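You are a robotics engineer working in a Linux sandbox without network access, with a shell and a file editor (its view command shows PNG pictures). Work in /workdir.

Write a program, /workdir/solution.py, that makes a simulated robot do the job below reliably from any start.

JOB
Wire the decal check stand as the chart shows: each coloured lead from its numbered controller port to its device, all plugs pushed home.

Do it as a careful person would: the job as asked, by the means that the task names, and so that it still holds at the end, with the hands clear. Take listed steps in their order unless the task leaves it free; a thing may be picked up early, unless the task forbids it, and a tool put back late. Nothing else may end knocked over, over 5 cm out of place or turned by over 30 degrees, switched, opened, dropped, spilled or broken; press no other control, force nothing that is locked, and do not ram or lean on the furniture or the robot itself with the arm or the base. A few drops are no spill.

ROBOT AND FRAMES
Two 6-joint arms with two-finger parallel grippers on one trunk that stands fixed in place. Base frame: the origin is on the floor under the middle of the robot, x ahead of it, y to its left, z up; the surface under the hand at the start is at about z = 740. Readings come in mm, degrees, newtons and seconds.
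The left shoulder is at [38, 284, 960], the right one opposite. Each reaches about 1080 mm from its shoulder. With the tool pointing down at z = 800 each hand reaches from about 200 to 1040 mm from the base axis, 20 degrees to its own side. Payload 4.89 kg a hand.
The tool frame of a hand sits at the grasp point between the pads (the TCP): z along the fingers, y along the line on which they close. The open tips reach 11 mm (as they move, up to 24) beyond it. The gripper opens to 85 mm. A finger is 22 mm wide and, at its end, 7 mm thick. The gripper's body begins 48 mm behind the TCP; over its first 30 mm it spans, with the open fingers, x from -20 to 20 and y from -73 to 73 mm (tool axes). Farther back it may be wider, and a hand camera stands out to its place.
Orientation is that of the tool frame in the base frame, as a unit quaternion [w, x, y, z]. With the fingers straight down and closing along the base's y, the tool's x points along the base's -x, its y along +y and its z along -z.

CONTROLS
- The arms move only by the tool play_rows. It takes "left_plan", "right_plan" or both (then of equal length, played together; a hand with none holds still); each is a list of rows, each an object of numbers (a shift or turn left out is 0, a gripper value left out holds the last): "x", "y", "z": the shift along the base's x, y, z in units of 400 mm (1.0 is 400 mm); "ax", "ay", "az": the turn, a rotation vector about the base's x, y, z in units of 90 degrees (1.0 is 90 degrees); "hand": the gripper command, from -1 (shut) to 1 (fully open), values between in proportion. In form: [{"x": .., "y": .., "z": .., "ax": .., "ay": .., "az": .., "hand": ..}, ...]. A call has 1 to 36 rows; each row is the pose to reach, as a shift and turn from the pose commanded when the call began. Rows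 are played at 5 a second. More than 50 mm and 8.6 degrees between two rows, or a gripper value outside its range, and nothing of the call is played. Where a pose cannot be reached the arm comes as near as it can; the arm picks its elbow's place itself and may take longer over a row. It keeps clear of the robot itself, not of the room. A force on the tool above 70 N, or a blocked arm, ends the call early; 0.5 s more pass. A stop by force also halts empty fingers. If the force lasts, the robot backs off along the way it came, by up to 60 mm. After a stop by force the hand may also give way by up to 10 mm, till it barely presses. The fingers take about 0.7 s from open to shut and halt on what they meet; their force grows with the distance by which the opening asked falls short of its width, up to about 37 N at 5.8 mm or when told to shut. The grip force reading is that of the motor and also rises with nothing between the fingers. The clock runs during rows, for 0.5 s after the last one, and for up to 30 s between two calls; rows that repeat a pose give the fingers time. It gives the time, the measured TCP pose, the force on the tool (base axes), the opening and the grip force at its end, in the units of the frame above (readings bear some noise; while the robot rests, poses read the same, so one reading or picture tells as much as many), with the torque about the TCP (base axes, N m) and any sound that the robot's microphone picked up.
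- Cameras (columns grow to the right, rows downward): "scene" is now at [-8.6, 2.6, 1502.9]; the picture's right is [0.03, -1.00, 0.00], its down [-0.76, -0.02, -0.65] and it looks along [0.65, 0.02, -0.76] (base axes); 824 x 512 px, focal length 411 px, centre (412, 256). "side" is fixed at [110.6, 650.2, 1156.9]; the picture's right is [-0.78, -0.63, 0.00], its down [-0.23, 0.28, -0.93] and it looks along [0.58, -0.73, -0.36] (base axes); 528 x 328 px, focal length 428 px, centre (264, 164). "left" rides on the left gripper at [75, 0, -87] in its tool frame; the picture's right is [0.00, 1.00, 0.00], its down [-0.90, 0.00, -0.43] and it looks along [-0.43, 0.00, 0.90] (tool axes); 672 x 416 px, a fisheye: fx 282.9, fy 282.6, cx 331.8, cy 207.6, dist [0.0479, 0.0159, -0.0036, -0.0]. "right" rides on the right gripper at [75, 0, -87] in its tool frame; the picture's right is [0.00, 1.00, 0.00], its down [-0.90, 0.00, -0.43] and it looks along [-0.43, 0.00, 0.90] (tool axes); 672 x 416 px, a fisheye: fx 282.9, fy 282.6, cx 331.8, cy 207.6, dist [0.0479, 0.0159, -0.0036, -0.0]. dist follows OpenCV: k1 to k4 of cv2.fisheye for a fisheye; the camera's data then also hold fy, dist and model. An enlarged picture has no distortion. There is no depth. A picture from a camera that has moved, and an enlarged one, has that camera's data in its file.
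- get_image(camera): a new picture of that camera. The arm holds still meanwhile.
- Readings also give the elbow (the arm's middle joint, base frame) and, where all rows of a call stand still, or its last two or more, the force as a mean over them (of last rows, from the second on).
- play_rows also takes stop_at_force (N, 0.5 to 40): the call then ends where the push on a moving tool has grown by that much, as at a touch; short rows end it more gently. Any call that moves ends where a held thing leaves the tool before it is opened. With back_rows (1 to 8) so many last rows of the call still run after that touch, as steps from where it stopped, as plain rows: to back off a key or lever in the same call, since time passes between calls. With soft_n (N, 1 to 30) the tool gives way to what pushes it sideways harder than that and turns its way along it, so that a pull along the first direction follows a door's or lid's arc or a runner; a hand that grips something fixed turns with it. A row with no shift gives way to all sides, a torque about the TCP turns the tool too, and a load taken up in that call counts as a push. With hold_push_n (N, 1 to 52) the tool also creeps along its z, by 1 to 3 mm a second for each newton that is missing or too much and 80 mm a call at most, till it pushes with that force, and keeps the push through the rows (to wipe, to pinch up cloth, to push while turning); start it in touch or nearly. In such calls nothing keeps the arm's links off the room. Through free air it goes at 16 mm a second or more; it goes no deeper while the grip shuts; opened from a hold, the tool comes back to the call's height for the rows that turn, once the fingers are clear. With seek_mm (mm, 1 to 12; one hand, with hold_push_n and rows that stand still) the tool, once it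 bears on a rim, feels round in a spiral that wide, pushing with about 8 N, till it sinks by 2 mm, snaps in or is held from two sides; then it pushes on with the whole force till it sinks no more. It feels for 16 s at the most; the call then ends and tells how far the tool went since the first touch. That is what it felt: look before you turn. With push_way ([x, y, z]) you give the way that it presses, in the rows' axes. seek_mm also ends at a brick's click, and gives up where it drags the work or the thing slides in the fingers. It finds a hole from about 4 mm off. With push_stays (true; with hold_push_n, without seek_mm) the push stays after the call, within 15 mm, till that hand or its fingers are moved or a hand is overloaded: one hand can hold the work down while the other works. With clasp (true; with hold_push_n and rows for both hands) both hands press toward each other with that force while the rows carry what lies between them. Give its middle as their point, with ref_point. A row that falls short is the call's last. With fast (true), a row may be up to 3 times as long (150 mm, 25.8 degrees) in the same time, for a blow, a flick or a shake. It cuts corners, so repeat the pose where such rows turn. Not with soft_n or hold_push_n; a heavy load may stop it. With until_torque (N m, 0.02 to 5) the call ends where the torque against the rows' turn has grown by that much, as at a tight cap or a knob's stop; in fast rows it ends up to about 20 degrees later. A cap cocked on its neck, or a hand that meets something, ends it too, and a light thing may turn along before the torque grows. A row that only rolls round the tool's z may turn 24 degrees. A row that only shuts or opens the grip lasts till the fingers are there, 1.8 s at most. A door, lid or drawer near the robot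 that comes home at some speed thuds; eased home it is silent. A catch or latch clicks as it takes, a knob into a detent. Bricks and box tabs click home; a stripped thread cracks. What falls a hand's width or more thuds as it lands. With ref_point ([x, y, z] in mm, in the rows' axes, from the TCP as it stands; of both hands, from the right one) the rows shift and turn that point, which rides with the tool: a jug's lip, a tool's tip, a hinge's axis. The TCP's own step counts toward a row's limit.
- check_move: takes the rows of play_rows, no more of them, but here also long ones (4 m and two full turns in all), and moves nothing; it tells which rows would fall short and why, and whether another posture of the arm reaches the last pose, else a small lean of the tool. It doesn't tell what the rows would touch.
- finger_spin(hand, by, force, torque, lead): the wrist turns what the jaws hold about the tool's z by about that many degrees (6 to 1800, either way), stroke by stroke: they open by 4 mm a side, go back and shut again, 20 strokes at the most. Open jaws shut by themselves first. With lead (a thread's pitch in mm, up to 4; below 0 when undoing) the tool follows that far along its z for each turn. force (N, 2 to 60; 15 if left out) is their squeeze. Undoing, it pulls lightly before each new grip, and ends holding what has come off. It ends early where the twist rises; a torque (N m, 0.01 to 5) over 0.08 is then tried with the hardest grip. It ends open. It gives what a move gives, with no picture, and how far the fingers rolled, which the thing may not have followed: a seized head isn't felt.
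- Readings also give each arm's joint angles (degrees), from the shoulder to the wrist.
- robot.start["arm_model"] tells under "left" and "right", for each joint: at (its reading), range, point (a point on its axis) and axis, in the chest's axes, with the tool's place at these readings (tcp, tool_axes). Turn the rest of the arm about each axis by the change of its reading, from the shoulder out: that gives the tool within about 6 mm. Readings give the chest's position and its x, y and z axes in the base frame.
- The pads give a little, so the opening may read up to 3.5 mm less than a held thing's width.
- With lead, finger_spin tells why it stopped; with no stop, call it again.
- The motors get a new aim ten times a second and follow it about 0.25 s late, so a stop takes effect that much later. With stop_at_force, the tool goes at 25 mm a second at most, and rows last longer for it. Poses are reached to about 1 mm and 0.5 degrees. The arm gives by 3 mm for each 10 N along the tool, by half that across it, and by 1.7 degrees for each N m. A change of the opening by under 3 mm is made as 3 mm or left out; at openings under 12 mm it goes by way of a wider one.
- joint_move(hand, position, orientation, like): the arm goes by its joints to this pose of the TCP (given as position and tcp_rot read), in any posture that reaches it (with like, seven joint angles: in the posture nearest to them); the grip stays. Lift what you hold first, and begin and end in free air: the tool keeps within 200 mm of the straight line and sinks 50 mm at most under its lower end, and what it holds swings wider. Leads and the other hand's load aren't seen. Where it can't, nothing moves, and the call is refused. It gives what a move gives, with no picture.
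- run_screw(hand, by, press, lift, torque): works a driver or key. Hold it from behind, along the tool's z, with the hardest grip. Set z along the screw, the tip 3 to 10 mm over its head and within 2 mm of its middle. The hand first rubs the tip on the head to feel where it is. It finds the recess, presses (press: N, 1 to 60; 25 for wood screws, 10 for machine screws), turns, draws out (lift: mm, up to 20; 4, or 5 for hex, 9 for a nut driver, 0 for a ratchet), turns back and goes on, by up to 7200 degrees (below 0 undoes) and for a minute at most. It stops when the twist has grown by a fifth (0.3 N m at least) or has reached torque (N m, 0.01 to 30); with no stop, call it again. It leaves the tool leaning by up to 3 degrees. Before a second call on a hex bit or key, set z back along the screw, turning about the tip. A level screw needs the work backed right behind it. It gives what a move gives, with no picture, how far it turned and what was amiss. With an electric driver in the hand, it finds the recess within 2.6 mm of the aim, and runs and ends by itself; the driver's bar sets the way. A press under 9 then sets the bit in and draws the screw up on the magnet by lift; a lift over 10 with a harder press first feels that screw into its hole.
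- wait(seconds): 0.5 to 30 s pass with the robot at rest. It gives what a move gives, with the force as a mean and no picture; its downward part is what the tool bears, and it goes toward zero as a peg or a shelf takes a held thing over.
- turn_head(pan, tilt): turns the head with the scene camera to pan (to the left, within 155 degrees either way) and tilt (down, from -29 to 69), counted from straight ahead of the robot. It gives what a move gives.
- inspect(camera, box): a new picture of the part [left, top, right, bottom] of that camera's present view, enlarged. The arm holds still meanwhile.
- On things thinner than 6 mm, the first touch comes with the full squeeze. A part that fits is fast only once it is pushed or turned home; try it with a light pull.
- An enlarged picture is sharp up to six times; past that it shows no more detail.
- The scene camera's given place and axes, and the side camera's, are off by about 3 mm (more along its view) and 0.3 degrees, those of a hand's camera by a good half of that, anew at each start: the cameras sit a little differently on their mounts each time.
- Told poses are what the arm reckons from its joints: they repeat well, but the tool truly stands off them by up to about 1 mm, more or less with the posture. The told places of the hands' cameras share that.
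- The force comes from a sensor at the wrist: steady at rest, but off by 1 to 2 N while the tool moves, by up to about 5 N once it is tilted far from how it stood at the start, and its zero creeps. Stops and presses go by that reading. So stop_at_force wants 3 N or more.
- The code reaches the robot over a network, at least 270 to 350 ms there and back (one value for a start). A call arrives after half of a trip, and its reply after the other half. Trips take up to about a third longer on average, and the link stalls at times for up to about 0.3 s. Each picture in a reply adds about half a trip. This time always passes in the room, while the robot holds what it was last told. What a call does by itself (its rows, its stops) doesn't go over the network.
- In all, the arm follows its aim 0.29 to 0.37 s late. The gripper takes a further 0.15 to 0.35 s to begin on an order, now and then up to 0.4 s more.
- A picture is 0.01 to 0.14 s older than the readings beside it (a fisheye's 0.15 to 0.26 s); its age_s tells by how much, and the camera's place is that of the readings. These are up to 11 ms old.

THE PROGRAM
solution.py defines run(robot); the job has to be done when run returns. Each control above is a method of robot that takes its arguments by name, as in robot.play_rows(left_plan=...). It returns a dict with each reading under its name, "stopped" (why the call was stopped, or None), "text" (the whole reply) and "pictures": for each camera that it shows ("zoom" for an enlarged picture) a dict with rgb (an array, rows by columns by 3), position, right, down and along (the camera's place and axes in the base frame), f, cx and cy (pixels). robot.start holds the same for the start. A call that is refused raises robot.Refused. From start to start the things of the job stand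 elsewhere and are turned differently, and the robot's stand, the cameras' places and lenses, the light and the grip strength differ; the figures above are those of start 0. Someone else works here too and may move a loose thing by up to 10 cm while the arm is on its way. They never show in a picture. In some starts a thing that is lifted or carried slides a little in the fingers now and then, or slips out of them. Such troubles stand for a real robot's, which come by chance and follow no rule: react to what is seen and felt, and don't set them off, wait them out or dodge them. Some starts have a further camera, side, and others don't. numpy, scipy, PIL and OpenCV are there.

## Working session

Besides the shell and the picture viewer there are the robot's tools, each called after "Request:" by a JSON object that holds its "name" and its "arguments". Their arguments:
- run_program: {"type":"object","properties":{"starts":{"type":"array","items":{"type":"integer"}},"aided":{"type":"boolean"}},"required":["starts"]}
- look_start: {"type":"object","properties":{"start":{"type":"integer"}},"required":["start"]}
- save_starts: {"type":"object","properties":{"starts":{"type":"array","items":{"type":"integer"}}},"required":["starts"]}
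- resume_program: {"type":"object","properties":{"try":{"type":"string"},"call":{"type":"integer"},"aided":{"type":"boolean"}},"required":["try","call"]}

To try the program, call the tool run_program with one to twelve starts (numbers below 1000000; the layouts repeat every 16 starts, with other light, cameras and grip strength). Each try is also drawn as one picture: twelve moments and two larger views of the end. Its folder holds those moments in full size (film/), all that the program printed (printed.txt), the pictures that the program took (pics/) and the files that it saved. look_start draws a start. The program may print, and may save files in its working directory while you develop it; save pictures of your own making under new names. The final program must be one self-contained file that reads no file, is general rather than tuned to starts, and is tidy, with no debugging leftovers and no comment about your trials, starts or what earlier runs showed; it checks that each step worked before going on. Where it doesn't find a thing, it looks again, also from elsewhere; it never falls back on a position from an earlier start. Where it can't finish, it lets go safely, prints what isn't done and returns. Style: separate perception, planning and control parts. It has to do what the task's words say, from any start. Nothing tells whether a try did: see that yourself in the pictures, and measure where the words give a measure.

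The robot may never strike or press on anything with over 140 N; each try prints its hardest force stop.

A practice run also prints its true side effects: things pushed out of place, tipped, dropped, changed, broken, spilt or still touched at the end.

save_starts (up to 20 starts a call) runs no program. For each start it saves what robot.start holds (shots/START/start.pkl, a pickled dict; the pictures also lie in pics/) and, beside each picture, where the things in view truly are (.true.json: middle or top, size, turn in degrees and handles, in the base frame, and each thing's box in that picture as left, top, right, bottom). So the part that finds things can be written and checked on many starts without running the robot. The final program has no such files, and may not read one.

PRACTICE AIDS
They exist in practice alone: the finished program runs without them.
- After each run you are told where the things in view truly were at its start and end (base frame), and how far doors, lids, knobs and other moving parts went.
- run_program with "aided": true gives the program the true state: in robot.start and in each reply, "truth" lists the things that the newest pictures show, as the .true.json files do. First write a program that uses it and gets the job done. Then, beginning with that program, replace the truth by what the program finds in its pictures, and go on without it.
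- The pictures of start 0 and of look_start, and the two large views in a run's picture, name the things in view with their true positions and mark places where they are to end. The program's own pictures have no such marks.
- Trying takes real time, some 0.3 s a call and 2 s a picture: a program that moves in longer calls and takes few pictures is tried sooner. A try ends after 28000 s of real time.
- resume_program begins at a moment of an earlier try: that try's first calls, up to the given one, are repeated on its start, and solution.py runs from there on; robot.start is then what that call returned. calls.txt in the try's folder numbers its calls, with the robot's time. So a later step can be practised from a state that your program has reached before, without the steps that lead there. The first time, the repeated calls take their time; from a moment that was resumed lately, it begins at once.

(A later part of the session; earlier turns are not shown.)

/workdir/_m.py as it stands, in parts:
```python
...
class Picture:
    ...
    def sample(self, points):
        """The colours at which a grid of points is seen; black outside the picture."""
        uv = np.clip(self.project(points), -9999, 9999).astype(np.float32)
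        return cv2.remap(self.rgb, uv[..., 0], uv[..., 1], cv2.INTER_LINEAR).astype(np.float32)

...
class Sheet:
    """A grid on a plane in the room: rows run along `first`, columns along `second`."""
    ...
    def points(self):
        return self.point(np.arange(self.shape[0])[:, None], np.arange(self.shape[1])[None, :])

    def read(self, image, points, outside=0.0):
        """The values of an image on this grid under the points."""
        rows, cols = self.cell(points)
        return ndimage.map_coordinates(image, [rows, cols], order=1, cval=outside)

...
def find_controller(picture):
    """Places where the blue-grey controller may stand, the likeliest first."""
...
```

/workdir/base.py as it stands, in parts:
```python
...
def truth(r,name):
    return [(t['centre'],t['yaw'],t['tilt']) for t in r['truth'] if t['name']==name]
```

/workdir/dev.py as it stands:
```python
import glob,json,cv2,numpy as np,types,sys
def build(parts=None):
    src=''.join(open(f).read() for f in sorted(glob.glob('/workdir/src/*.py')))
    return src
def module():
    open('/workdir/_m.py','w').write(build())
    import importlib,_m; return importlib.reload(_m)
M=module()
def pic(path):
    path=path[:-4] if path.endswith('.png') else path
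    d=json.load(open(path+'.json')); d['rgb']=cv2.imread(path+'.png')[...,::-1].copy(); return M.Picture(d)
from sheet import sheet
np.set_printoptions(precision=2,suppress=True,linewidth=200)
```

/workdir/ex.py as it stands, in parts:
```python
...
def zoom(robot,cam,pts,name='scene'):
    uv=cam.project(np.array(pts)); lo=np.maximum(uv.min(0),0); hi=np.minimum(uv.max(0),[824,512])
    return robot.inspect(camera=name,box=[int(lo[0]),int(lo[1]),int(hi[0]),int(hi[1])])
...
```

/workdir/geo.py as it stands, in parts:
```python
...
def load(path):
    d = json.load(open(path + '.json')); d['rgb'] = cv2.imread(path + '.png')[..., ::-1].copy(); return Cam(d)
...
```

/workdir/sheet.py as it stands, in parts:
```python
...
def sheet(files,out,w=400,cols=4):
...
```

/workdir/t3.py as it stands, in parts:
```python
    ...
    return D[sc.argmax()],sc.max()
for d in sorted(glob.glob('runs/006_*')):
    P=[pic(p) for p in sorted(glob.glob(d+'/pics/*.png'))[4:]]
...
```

View /workdir/start0/pics/000_scene.png

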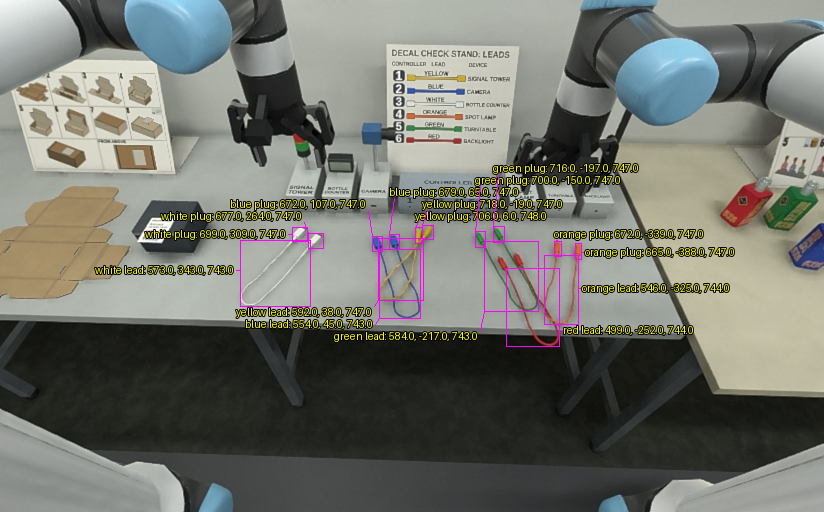

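```bash
cd /workdir && ls runs/006_start5/pics | head -50; cat sheet.py; python3 -c "
import json
for t in json.load(open('runs/006_start5/truth.json')): print(t)
" | cut -c1-220
```

```text
000_left.json
000_left.png
000_right.json
000_right.png
000_scene.json
000_scene.png
000_side.json
000_side.png
003_scene.json
003_scene.png
004_zoom.json
004_zoom.png
005_zoom.json
005_zoom.png
006_zoom.json
006_zoom.png
007_zoom.json
007_zoom.png
008_zoom.json
008_zoom.png
011_left.json
011_left.png
012_right.json
012_right.png
014_left.json
014_left.png
015_right.json
015_right.png
018_left.json
018_left.png
019_right.json
019_right.png
020_zoom.json
020_zoom.png
import sys,glob,cv2,numpy as np
def sheet(files,out,w=400,cols=4):
    ims=[]
    for f in files:
        im=cv2.imread(f) if isinstance(f,str) else f
        im=cv2.resize(im,(w,int(im.shape[0]*w/im.shape[1])),interpolation=cv2.INTER_AREA)
        if isinstance(f,str): cv2.putText(im,f.split('/')[-1][:-4],(3,14),0,0.45,(255,0,255),1)
        ims.append(im)
    rows=[]
    for i in range(0,len(ims),cols):
        r=ims[i:i+cols]; h=max(a.shape[0] for a in r); R=np.zeros((h,w*cols,3),np.uint8)
        for j,a in enumerate(r): R[:a.shape[0],j*w:(j+1)*w]=a
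        rows.append(R)
    cv2.imwrite(out,np.vstack(rows))
if __name__=='__main__':
    sheet(sys.argv[4:],sys.argv[1],int(sys.argv[2]),int(sys.argv[3]))
{'name': 'yellow lead', 'centre': [635.0, -47.0, 744.0], 'corners': [[750.0, -43.0, 747.0], [722.0, 5.0, 747.0], [552.0, -52.0, 742.0], [559.0, -91.0, 746.0]], 'top_z': 747.0}
{'name': 'yellow plug', 'centre': [747.0, 8.0, 747.0], 'size': [14.0, 14.0, 55.0], 'yaw': -83.0, 'tilt': 90, 'foot_top_z': [739.0, 755.0]}
{'name': 'yellow plug', 'centre': [775.0, -37.0, 747.0], 'size': [14.0, 14.0, 55.0], 'yaw': -76.0, 'tilt': 90, 'foot_top_z': [739.0, 755.0]}
{'name': 'white lead', 'centre': [573.0, 148.0, 742.0], 'corners': [[681.0, 132.0, 747.0], [676.0, 182.0, 747.0], [487.0, 162.0, 737.0], [484.0, 126.0, 737.0]], 'top_z': 747.0}
{'name': 'white plug', 'centre': [699.0, 184.0, 747.0], 'size': [18.0, 14.0, 50.0], 'yaw': -85.0, 'tilt': 90, 'foot_top_z': [740.0, 754.0]}
{'name': 'white plug', 'centre': [704.0, 134.0, 747.0], 'size': [18.0, 14.0, 50.0], 'yaw': -85.0, 'tilt': 90, 'foot_top_z': [740.0, 754.0]}
{'name': 'blue lead', 'centre': [688.0, 221.0, 746.0], 'corners': [[793.0, 190.0, 747.0], [640.0, 284.0, 742.0], [609.0, 233.0, 743.0], [762.0, 150.0, 747.0]], 'top_z': 757.0}
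{'name': 'blue plug', 'centre': [811.0, 176.0, 747.0], 'size': [18.0, 14.0, 50.0], 'yaw': -127.0, 'tilt': 90, 'foot_top_z': [740.0, 754.0]}
{'name': 'blue plug', 'centre': [781.0, 136.0, 747.0], 'size': [18.0, 14.0, 50.0], 'yaw': -127.0, 'tilt': 90, 'foot_top_z': [740.0, 754.0]}
{'name': 'orange lead', 'centre': [709.0, -371.0, 743.0], 'corners': [[815.0, -393.0, 747.0], [638.0, -321.0, 742.0], [624.0, -350.0, 742.0], [794.0, -438.0, 747.0]], 'top_z': 747.0}
{'name': 'orange plug', 'centre': [836.0, -403.0, 747.0], 'size': [14.0, 14.0, 50.0], 'yaw': -115.0, 'tilt': 90, 'foot_top_z': [740.0, 754.0]}
{'name': 'orange plug', 'centre': [815.0, -448.0, 747.0], 'size': [14.0, 14.0, 50.0], 'yaw': -115.0, 'tilt': 90, 'foot_top_z': [740.0, 754.0]}
{'name': 'green lead', 'centre': [653.0, -97.0, 744.0], 'corners': [[762.0, -117.0, 747.0], [583.0, -40.0, 745.0], [566.0, -72.0, 742.0], [734.0, -165.0, 747.0]], 'top_z': 747.0}
{'name': 'green plug', 'centre': [785.0, -128.0, 747.0], 'size': [14.0, 14.0, 55.0], 'yaw': -115.0, 'tilt': 90, 'foot_top_z': [739.0, 755.0]}
{'name': 'green plug', 'centre': [759.0, -172.0, 747.0], 'size': [14.0, 14.0, 55.0], 'yaw': -106.0, 'tilt': 90, 'foot_top_z': [739.0, 755.0]}
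{'name': 'red lead', 'centre': [636.0, -268.0, 743.0], 'corners': [[744.0, -260.0, 747.0], [554.0, -238.0, 742.0], [549.0, -274.0, 742.0], [736.0, -310.0, 747.0]], 'top_z': 747.0}
```

```bash
cd /workdir && python3 - <<'E'
from dev import *
out=[]
for d in sorted(glob.glob('runs/006_*')):
    P=pic(d+'/pics/008_zoom'); T=json.load(open(d+'/truth.json'))
    S=pic(d+'/pics/003_scene'); c=M.find_controller(S)[0]
    sh=M.Sheet([c[0],c[1],747],[-1,0,0],[0,-1,0],(30,330),(-480,480),1.0)
    im=P.sample(sh.points())[...,::-1].astype(np.uint8).copy()
    cv2.putText(im,d[9:],(3,14),0,0.5,(255,0,255),1)
    out.append(im)
    print(d,P.focal,P.size)
sheet(out,'v/a.png',900,2)
E
```

```text
runs/006_start1 [867.4 867.4] [824 512]
runs/006_start12 [796. 796.] [824 512]Traceback (most recent call last):
  File "<stdin>", line 5, in <module>
  File "/workdir/dev.py", line 11, in pic
    d=json.load(open(path+'.json')); d['rgb']=cv2.imread(path+'.png')[...,::-1].copy(); return M.Picture(d)
                ~~~~^^^^^^^^^^^^^^
FileNotFoundError: [Errno 2] No such file or directory: 'runs/006_start13/pics/003_scene.json'
```

View /workdir/v/a.png

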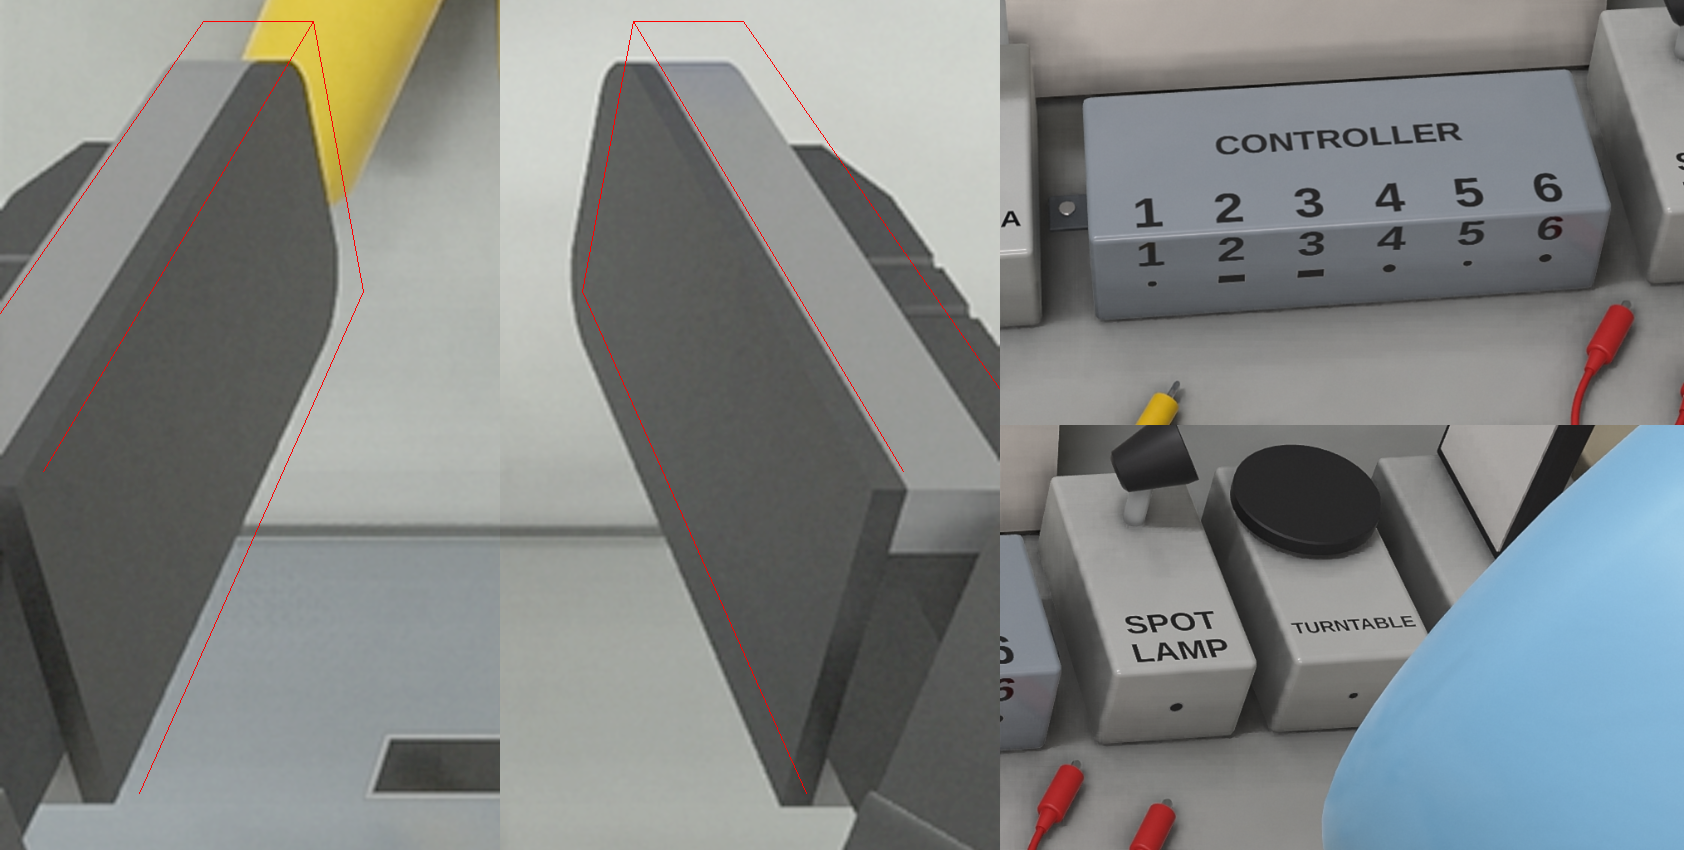

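```bash
cd /workdir && ls runs/006_start13/pics/*.png | xargs -n1 basename | tr '\n' ' '; cat >> dev.py <<'E'
def pics(d):
    return [pic(p) for p in sorted(glob.glob(d+'/pics/*.png')) if not p.split('/')[-1].startswith('000')]
E
python3 - <<'E'
from dev import *
out=[]
for d in sorted(glob.glob('runs/006_*')):
    Q=pics(d); P=Q[5]
    S=Q[0]; c=M.find_controller(S)[0]
    sh=M.Sheet([c[0],c[1],747],[-1,0,0],[0,-1,0],(30,330),(-480,480),1.0)
    im=P.sample(sh.points())[...,::-1].astype(np.uint8).copy()
    cv2.putText(im,d[9:],(3,14),0,0.5,(255,0,255),1)
    out.append(im)
    print(d,P.focal,P.size,len(Q))
sheet(out,'v/a.png',900,2)
E
```

```text
000_left.png 000_right.png 000_scene.png 000_side.png 004_scene.png 005_zoom.png 006_zoom.png 007_zoom.png 008_zoom.png 009_zoom.png 012_left.png 013_right.png 015_left.png 016_right.png 019_left.png 020_right.png 021_zoom.png runs/006_start1 [867.4 867.4] [824 512] 13
runs/006_start12 [796. 796.] [824 512] 13
runs/006_start13 [837.3 837.3] [824 512] 13
runs/006_start14 [862.3 862.3] [824 512] 13
runs/006_start15 [693.2 693.2] [824 512] 13
runs/006_start2 [866.8 866.8] [824 512] 13
runs/006_start4 [857.2 857.2] [824 512] 13
runs/006_start5 [863.3 863.3] [824 512] 13
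runs/006_start8 [821.2 821.2] [824 512] 13
runs/006_start9 [802. 802.] [824 512] 13
```

View /workdir/v/a.png

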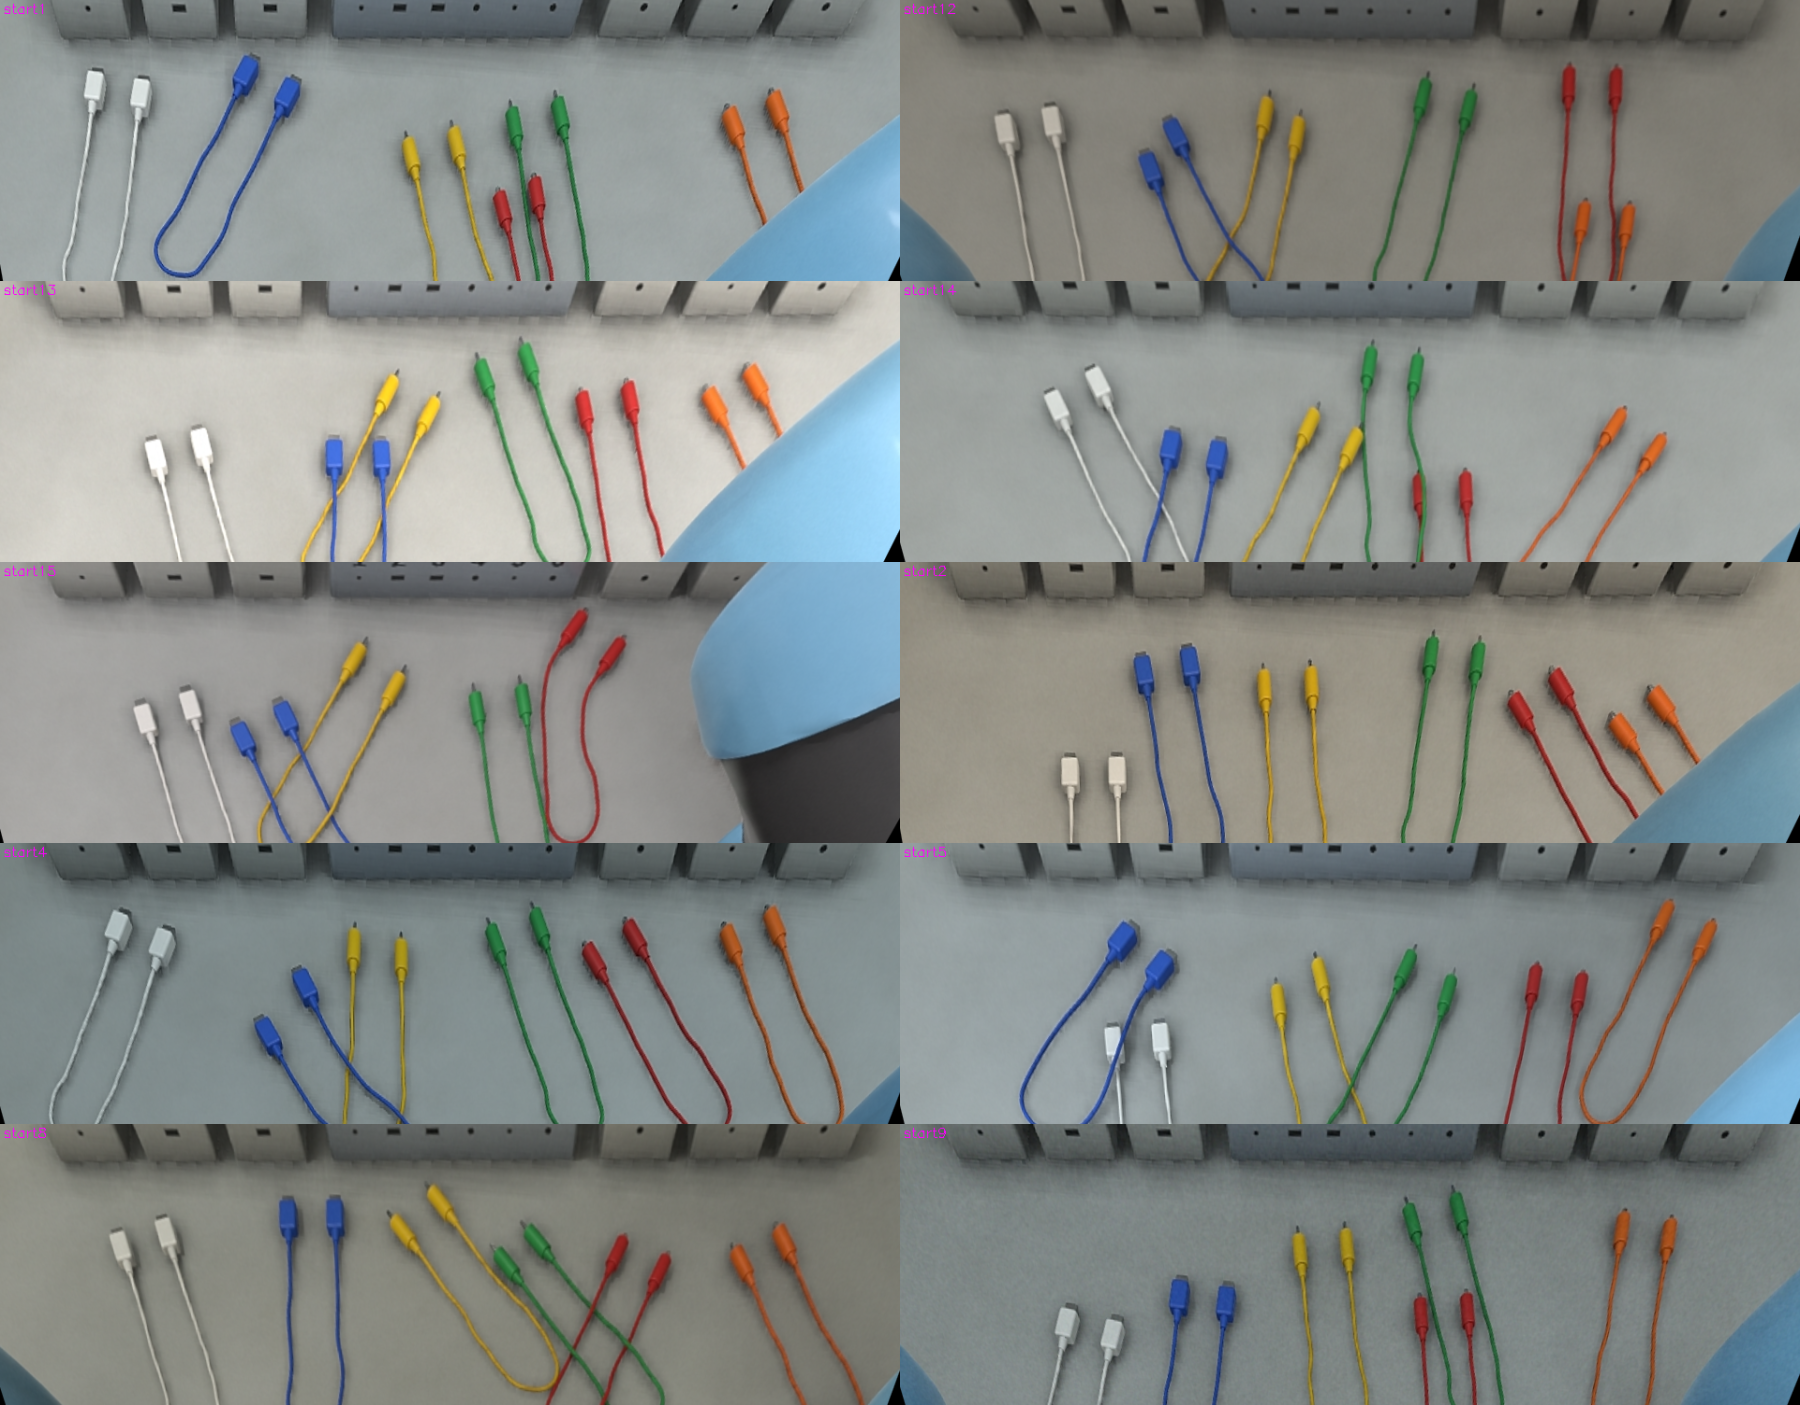

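```bash
cd /workdir && ls runs/005_start0/pics/*.png runs/003_start0/pics/*.png | xargs -n1 basename | tr '\n' ' '; python3 - <<'E'
from dev import *
f=[p for p in sorted(glob.glob('runs/005_start0/pics/*zoom.png'))+sorted(glob.glob('runs/003_start0/pics/*zoom.png'))]
sheet(f[:8],'v/a.png',450,4)
out=[]
for d in ['5','13','4','12']:
    Q=pics('runs/006_start'+d); out+=[Q[10].rgb[...,::-1],Q[11].rgb[...,::-1]]
sheet(out,'v/b.png',480,4)
E
```

```text
000_left.png 000_right.png 000_scene.png 000_side.png 007_right.png 010_zoom.png 014_zoom.png 016_right.png 017_zoom.png 021_zoom.png 023_zoom.png 027_zoom.png 034_right.png 035_zoom.png 041_left.png 044_zoom.png 048_zoom.png 050_left.png 051_zoom.png 055_zoom.png 057_zoom.png 060_zoom.png 067_left.png 068_zoom.png 073_right.png 077_zoom.png 080_zoom.png 083_right.png 084_zoom.png 087_zoom.png 090_zoom.png 093_zoom.png 100_right.png 101_zoom.png 103_scene.png 000_left.png 000_right.png 000_scene.png 000_side.png 016_zoom.png 021_zoom.png 029_zoom.png 035_zoom.png 043_zoom.png 049_zoom.png 057_zoom.png 071_zoom.png 088_zoom.png 093_zoom.png 101_zoom.png 106_zoom.png 114_zoom.png 119_zoom.png 127_zoom.png 140_zoom.png 155_zoom.png 160_zoom.png 167_zoom.png 172_zoom.png 180_zoom.png 184_zoom.png 192_zoom.png 206_zoom.png 
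```

View /workdir/v/a.png

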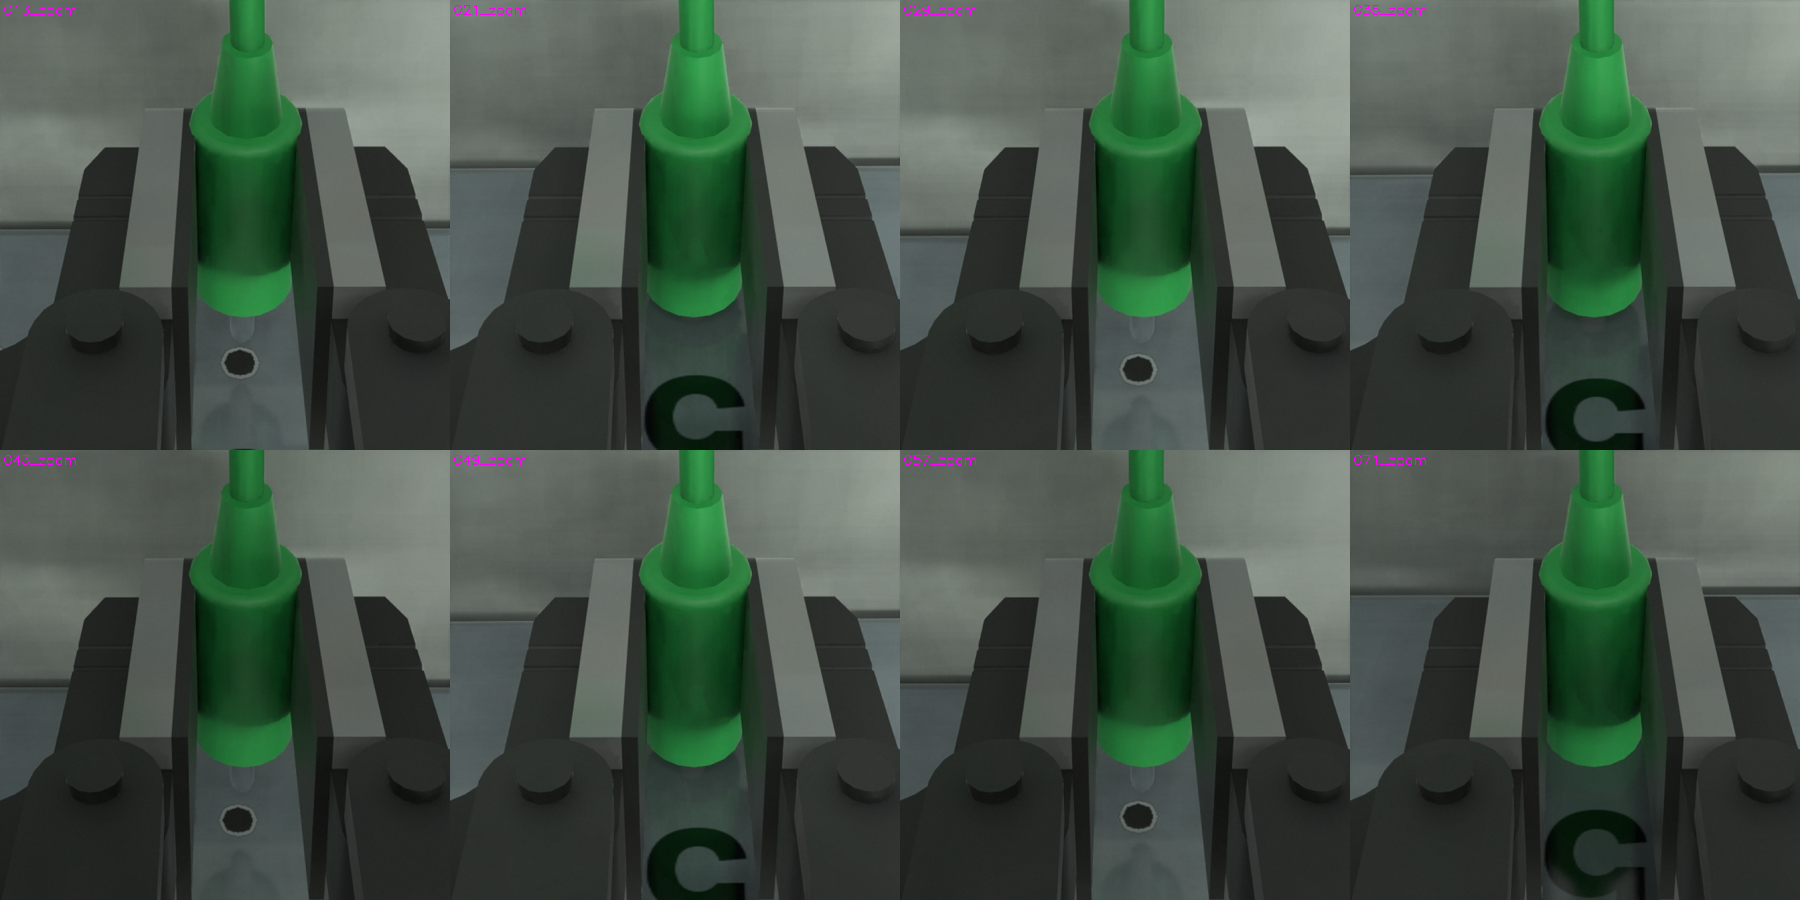

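View /workdir/v/b.png

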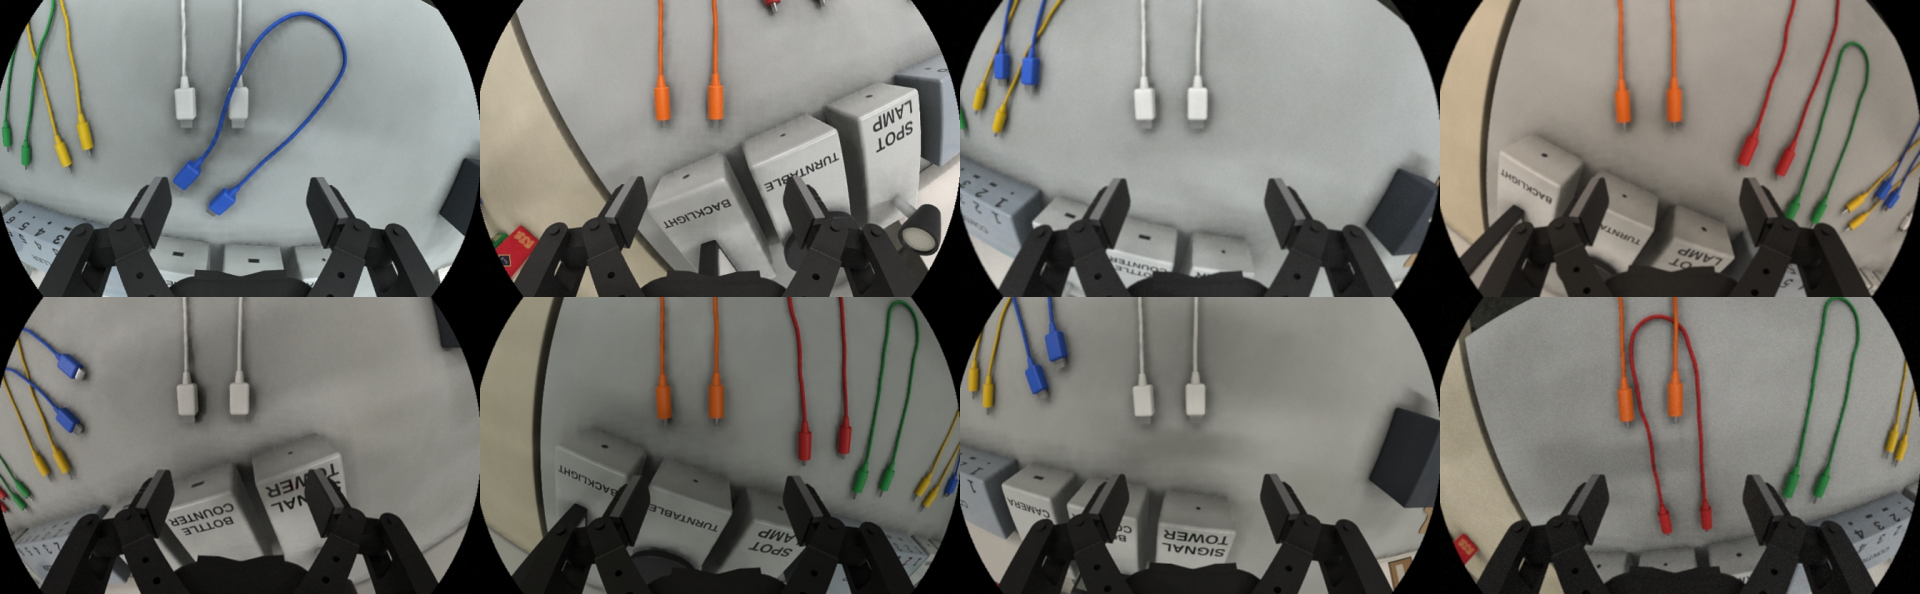

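```bash
cd /workdir && python3 - <<'E'
from dev import *
f=sorted(glob.glob('runs/005_start0/pics/*zoom.png'))
sheet([f[8],f[9],f[15],f[16],f[17],f[23]],'v/a.png',600,3)
print(open(f[8][:-4]+'.json').read())
E
cat runs/005_start0/printed.txt | cut -c1-260 | head -40; ls runs/005_start0
```

```text
{"position": [659.0, 125.3, 861.7], "right": [-0.0013, 1.0, 0.0032], "down": [0.8142, -0.0007, 0.5806], "along": [0.5806, 0.0033, -0.8142], "f": 1424.4, "cx": 332.0, "cy": 39.3, "age_s": 0.213}
[ 692.58945294 -152.69721855  766.20375118]
above 10.3 [692.1, -152.7, 796.1] [0.3, 0.2, 0.7] [-0.03, 0.05, 0.0] 27.8 0.0 []
w 11.6 [692.2, -152.8, 796.2] [0.4, -0.1, 0.2] [0.02, 0.05, 0.02] 27.8 0.1 []
w 13.4 [692.2, -152.8, 796.2] [0.3, 0.5, 0.0] [-0.06, 0.04, -0.01] 27.8 0.0 []
down 16.2 [693.2, -152.4, 765.9] [-0.1, 0.8, 0.0] [-0.11, -0.03, -0.02] 27.8 0.0 []
grip 18.3 [693.1, -152.4, 765.9] [0.1, 0.6, 0.1] [-0.06, 0.02, 0.0] 14.1 36.7 []
tip in hand [-30.99401485  -0.1046767   24.65664402]
pre 23.1 [743.8, -129.8, 788.6] [-0.4, -0.1, -0.3] [0.01, -0.05, 0.01] 14.1 37.1 []
tgt [ 749.89527257 -129.8953233   789.1       ]
([751.0, -130.0, 770.0], -90.0, 90)
seek(2, 0) 31.2 [761.2, -129.7, 789.9] [-1.9, -0.1, -1.2] [-0.15, -0.03, -0.04] 14.1 36.9 ['the right tool went since the first touch: [10.6, -2.1, 1.4]', 'stopped in row 5 (right ..s; the commanded pose is now the measured one']
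([767.0, -130.0, 771.0], -91.0, 88)
  pull2 33.3 [759.3, -130.0, 789.2] [-1.0, -0.6, -3.8] [-0.07, 0.1, -0.03] 14.1 36.7 []
  pull4 34.9 [758.1, -129.9, 789.2] [2.8, 0.5, -3.7] [-0.05, 0.15, 0.0] 14.1 37.0 []
  pull7 36.5 [753.9, -130.0, 789.1] [-1.8, 0.3, -2.8] [-0.12, 0.1, -0.04] 14.1 37.1 []
  pull10 38.0 [751.7, -130.1, 790.1] [0.2, 0.9, -2.4] [-0.13, 0.16, -0.04] 14.1 37.0 []
  pull14 39.6 [747.6, -129.5, 790.0] [0.0, 0.6, -0.3] [-0.08, -0.01, -0.03] 14.1 37.1 []
([749.0, -130.0, 770.0], -90.0, 90)
seek(0, 2.5) 49.8 [760.5, -129.8, 790.7] [-0.6, 0.1, -1.3] [-0.1, -0.11, -0.03] 14.1 36.4 ['the right tool went since the first touch: [9.9, -0.5, -1.1]', 'stopped in row 5 (right ..s; the commanded pose is now the measured one']
([766.0, -130.0, 771.0], -90.0, 87)
  pull2 51.8 [758.9, -130.4, 789.2] [-0.3, -0.2, -4.8] [-0.11, 0.09, -0.04] 14.1 36.6 []
  pull4 53.4 [757.4, -130.1, 789.2] [2.5, 0.7, -3.3] [-0.09, 0.04, -0.02] 14.1 36.8 []
  pull7 54.9 [753.2, -130.3, 789.6] [-3.4, 0.2, -3.3] [-0.03, 0.15, -0.01] 14.1 36.5 []
  pull10 56.5 [751.2, -130.2, 790.4] [0.5, 0.4, -1.1] [-0.04, 0.08, -0.01] 14.1 36.7 []
  pull14 58.0 [747.0, -129.6, 790.4] [-0.3, 0.0, -0.2] [0.01, -0.05, 0.0] 14.1 36.6 []
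([749.0, -130.0, 770.0], -90.0, 90)
seek(-2.5, -1.5) 68.8 [760.5, -130.2, 790.1] [-1.9, 0.5, -0.7] [-0.08, -0.07, -0.02] 14.1 36.6 ['the right tool went since the first touch: [9.8, 2.1, 2.9]', 'stopped in row 5 (right ..s; the commanded pose is now the measured one']
([767.0, -130.0, 771.0], -90.0, 88)
  pull2 70.8 [759.3, -129.8, 789.1] [-0.1, 1.3, -3.2] [-0.1, -0.02, 0.0] 14.1 36.7 []
  pull4 72.3 [757.4, -130.0, 789.0] [2.2, 1.6, -3.2] [-0.12, 0.03, 0.0] 14.1 36.9 []
  pull7 73.9 [753.5, -130.0, 789.2] [-1.0, 1.4, -3.2] [-0.1, 0.21, 0.0] 14.1 37.0 []
  pull10 75.4 [750.9, -130.1, 790.4] [0.8, 0.6, -1.0] [-0.09, 0.1, -0.02] 14.1 36.9 []
  pull14 77.0 [747.0, -130.4, 790.3] [0.3, 1.1, -0.7] [-0.15, 0.04, -0.04] 14.1 36.8 []
([750.0, -130.0, 770.0], -90.0, 90)
  push1 81.8 [751.1, -130.2, 788.9] [-0.3, 0.6, -0.6] [-0.1, -0.05, -0.02] 14.1 36.8 []
  push3 83.4 [753.0, -130.3, 789.0] [-1.4, 1.2, -0.6] [-0.11, -0.01, -0.01] 14.1 37.3 []
  push5 84.9 [754.0, -130.0, 788.9] [-4.2, 0.6, 0.0] [-0.12, -0.1, -0.02] 14.1 37.3 []
  push7 86.5 [755.2, -130.0, 789.0] [-6.1, 0.4, 0.9] [-0.13, 0.0, -0.03] 14.1 36.2 []
  push9 88.0 [758.2, -129.8, 789.1] [-3.9, 0.3, -0.1] [-0.11, 0.0, -0.03] 14.1 36.7 []
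  push11 89.5 [758.7, -130.0, 789.1] [-8.1, -0.4, 0.6] [-0.1, 0.07, -0.04] 14.1 36.8 []
calls.txt
film
film.png
pics
printed.txt
solution.py
```

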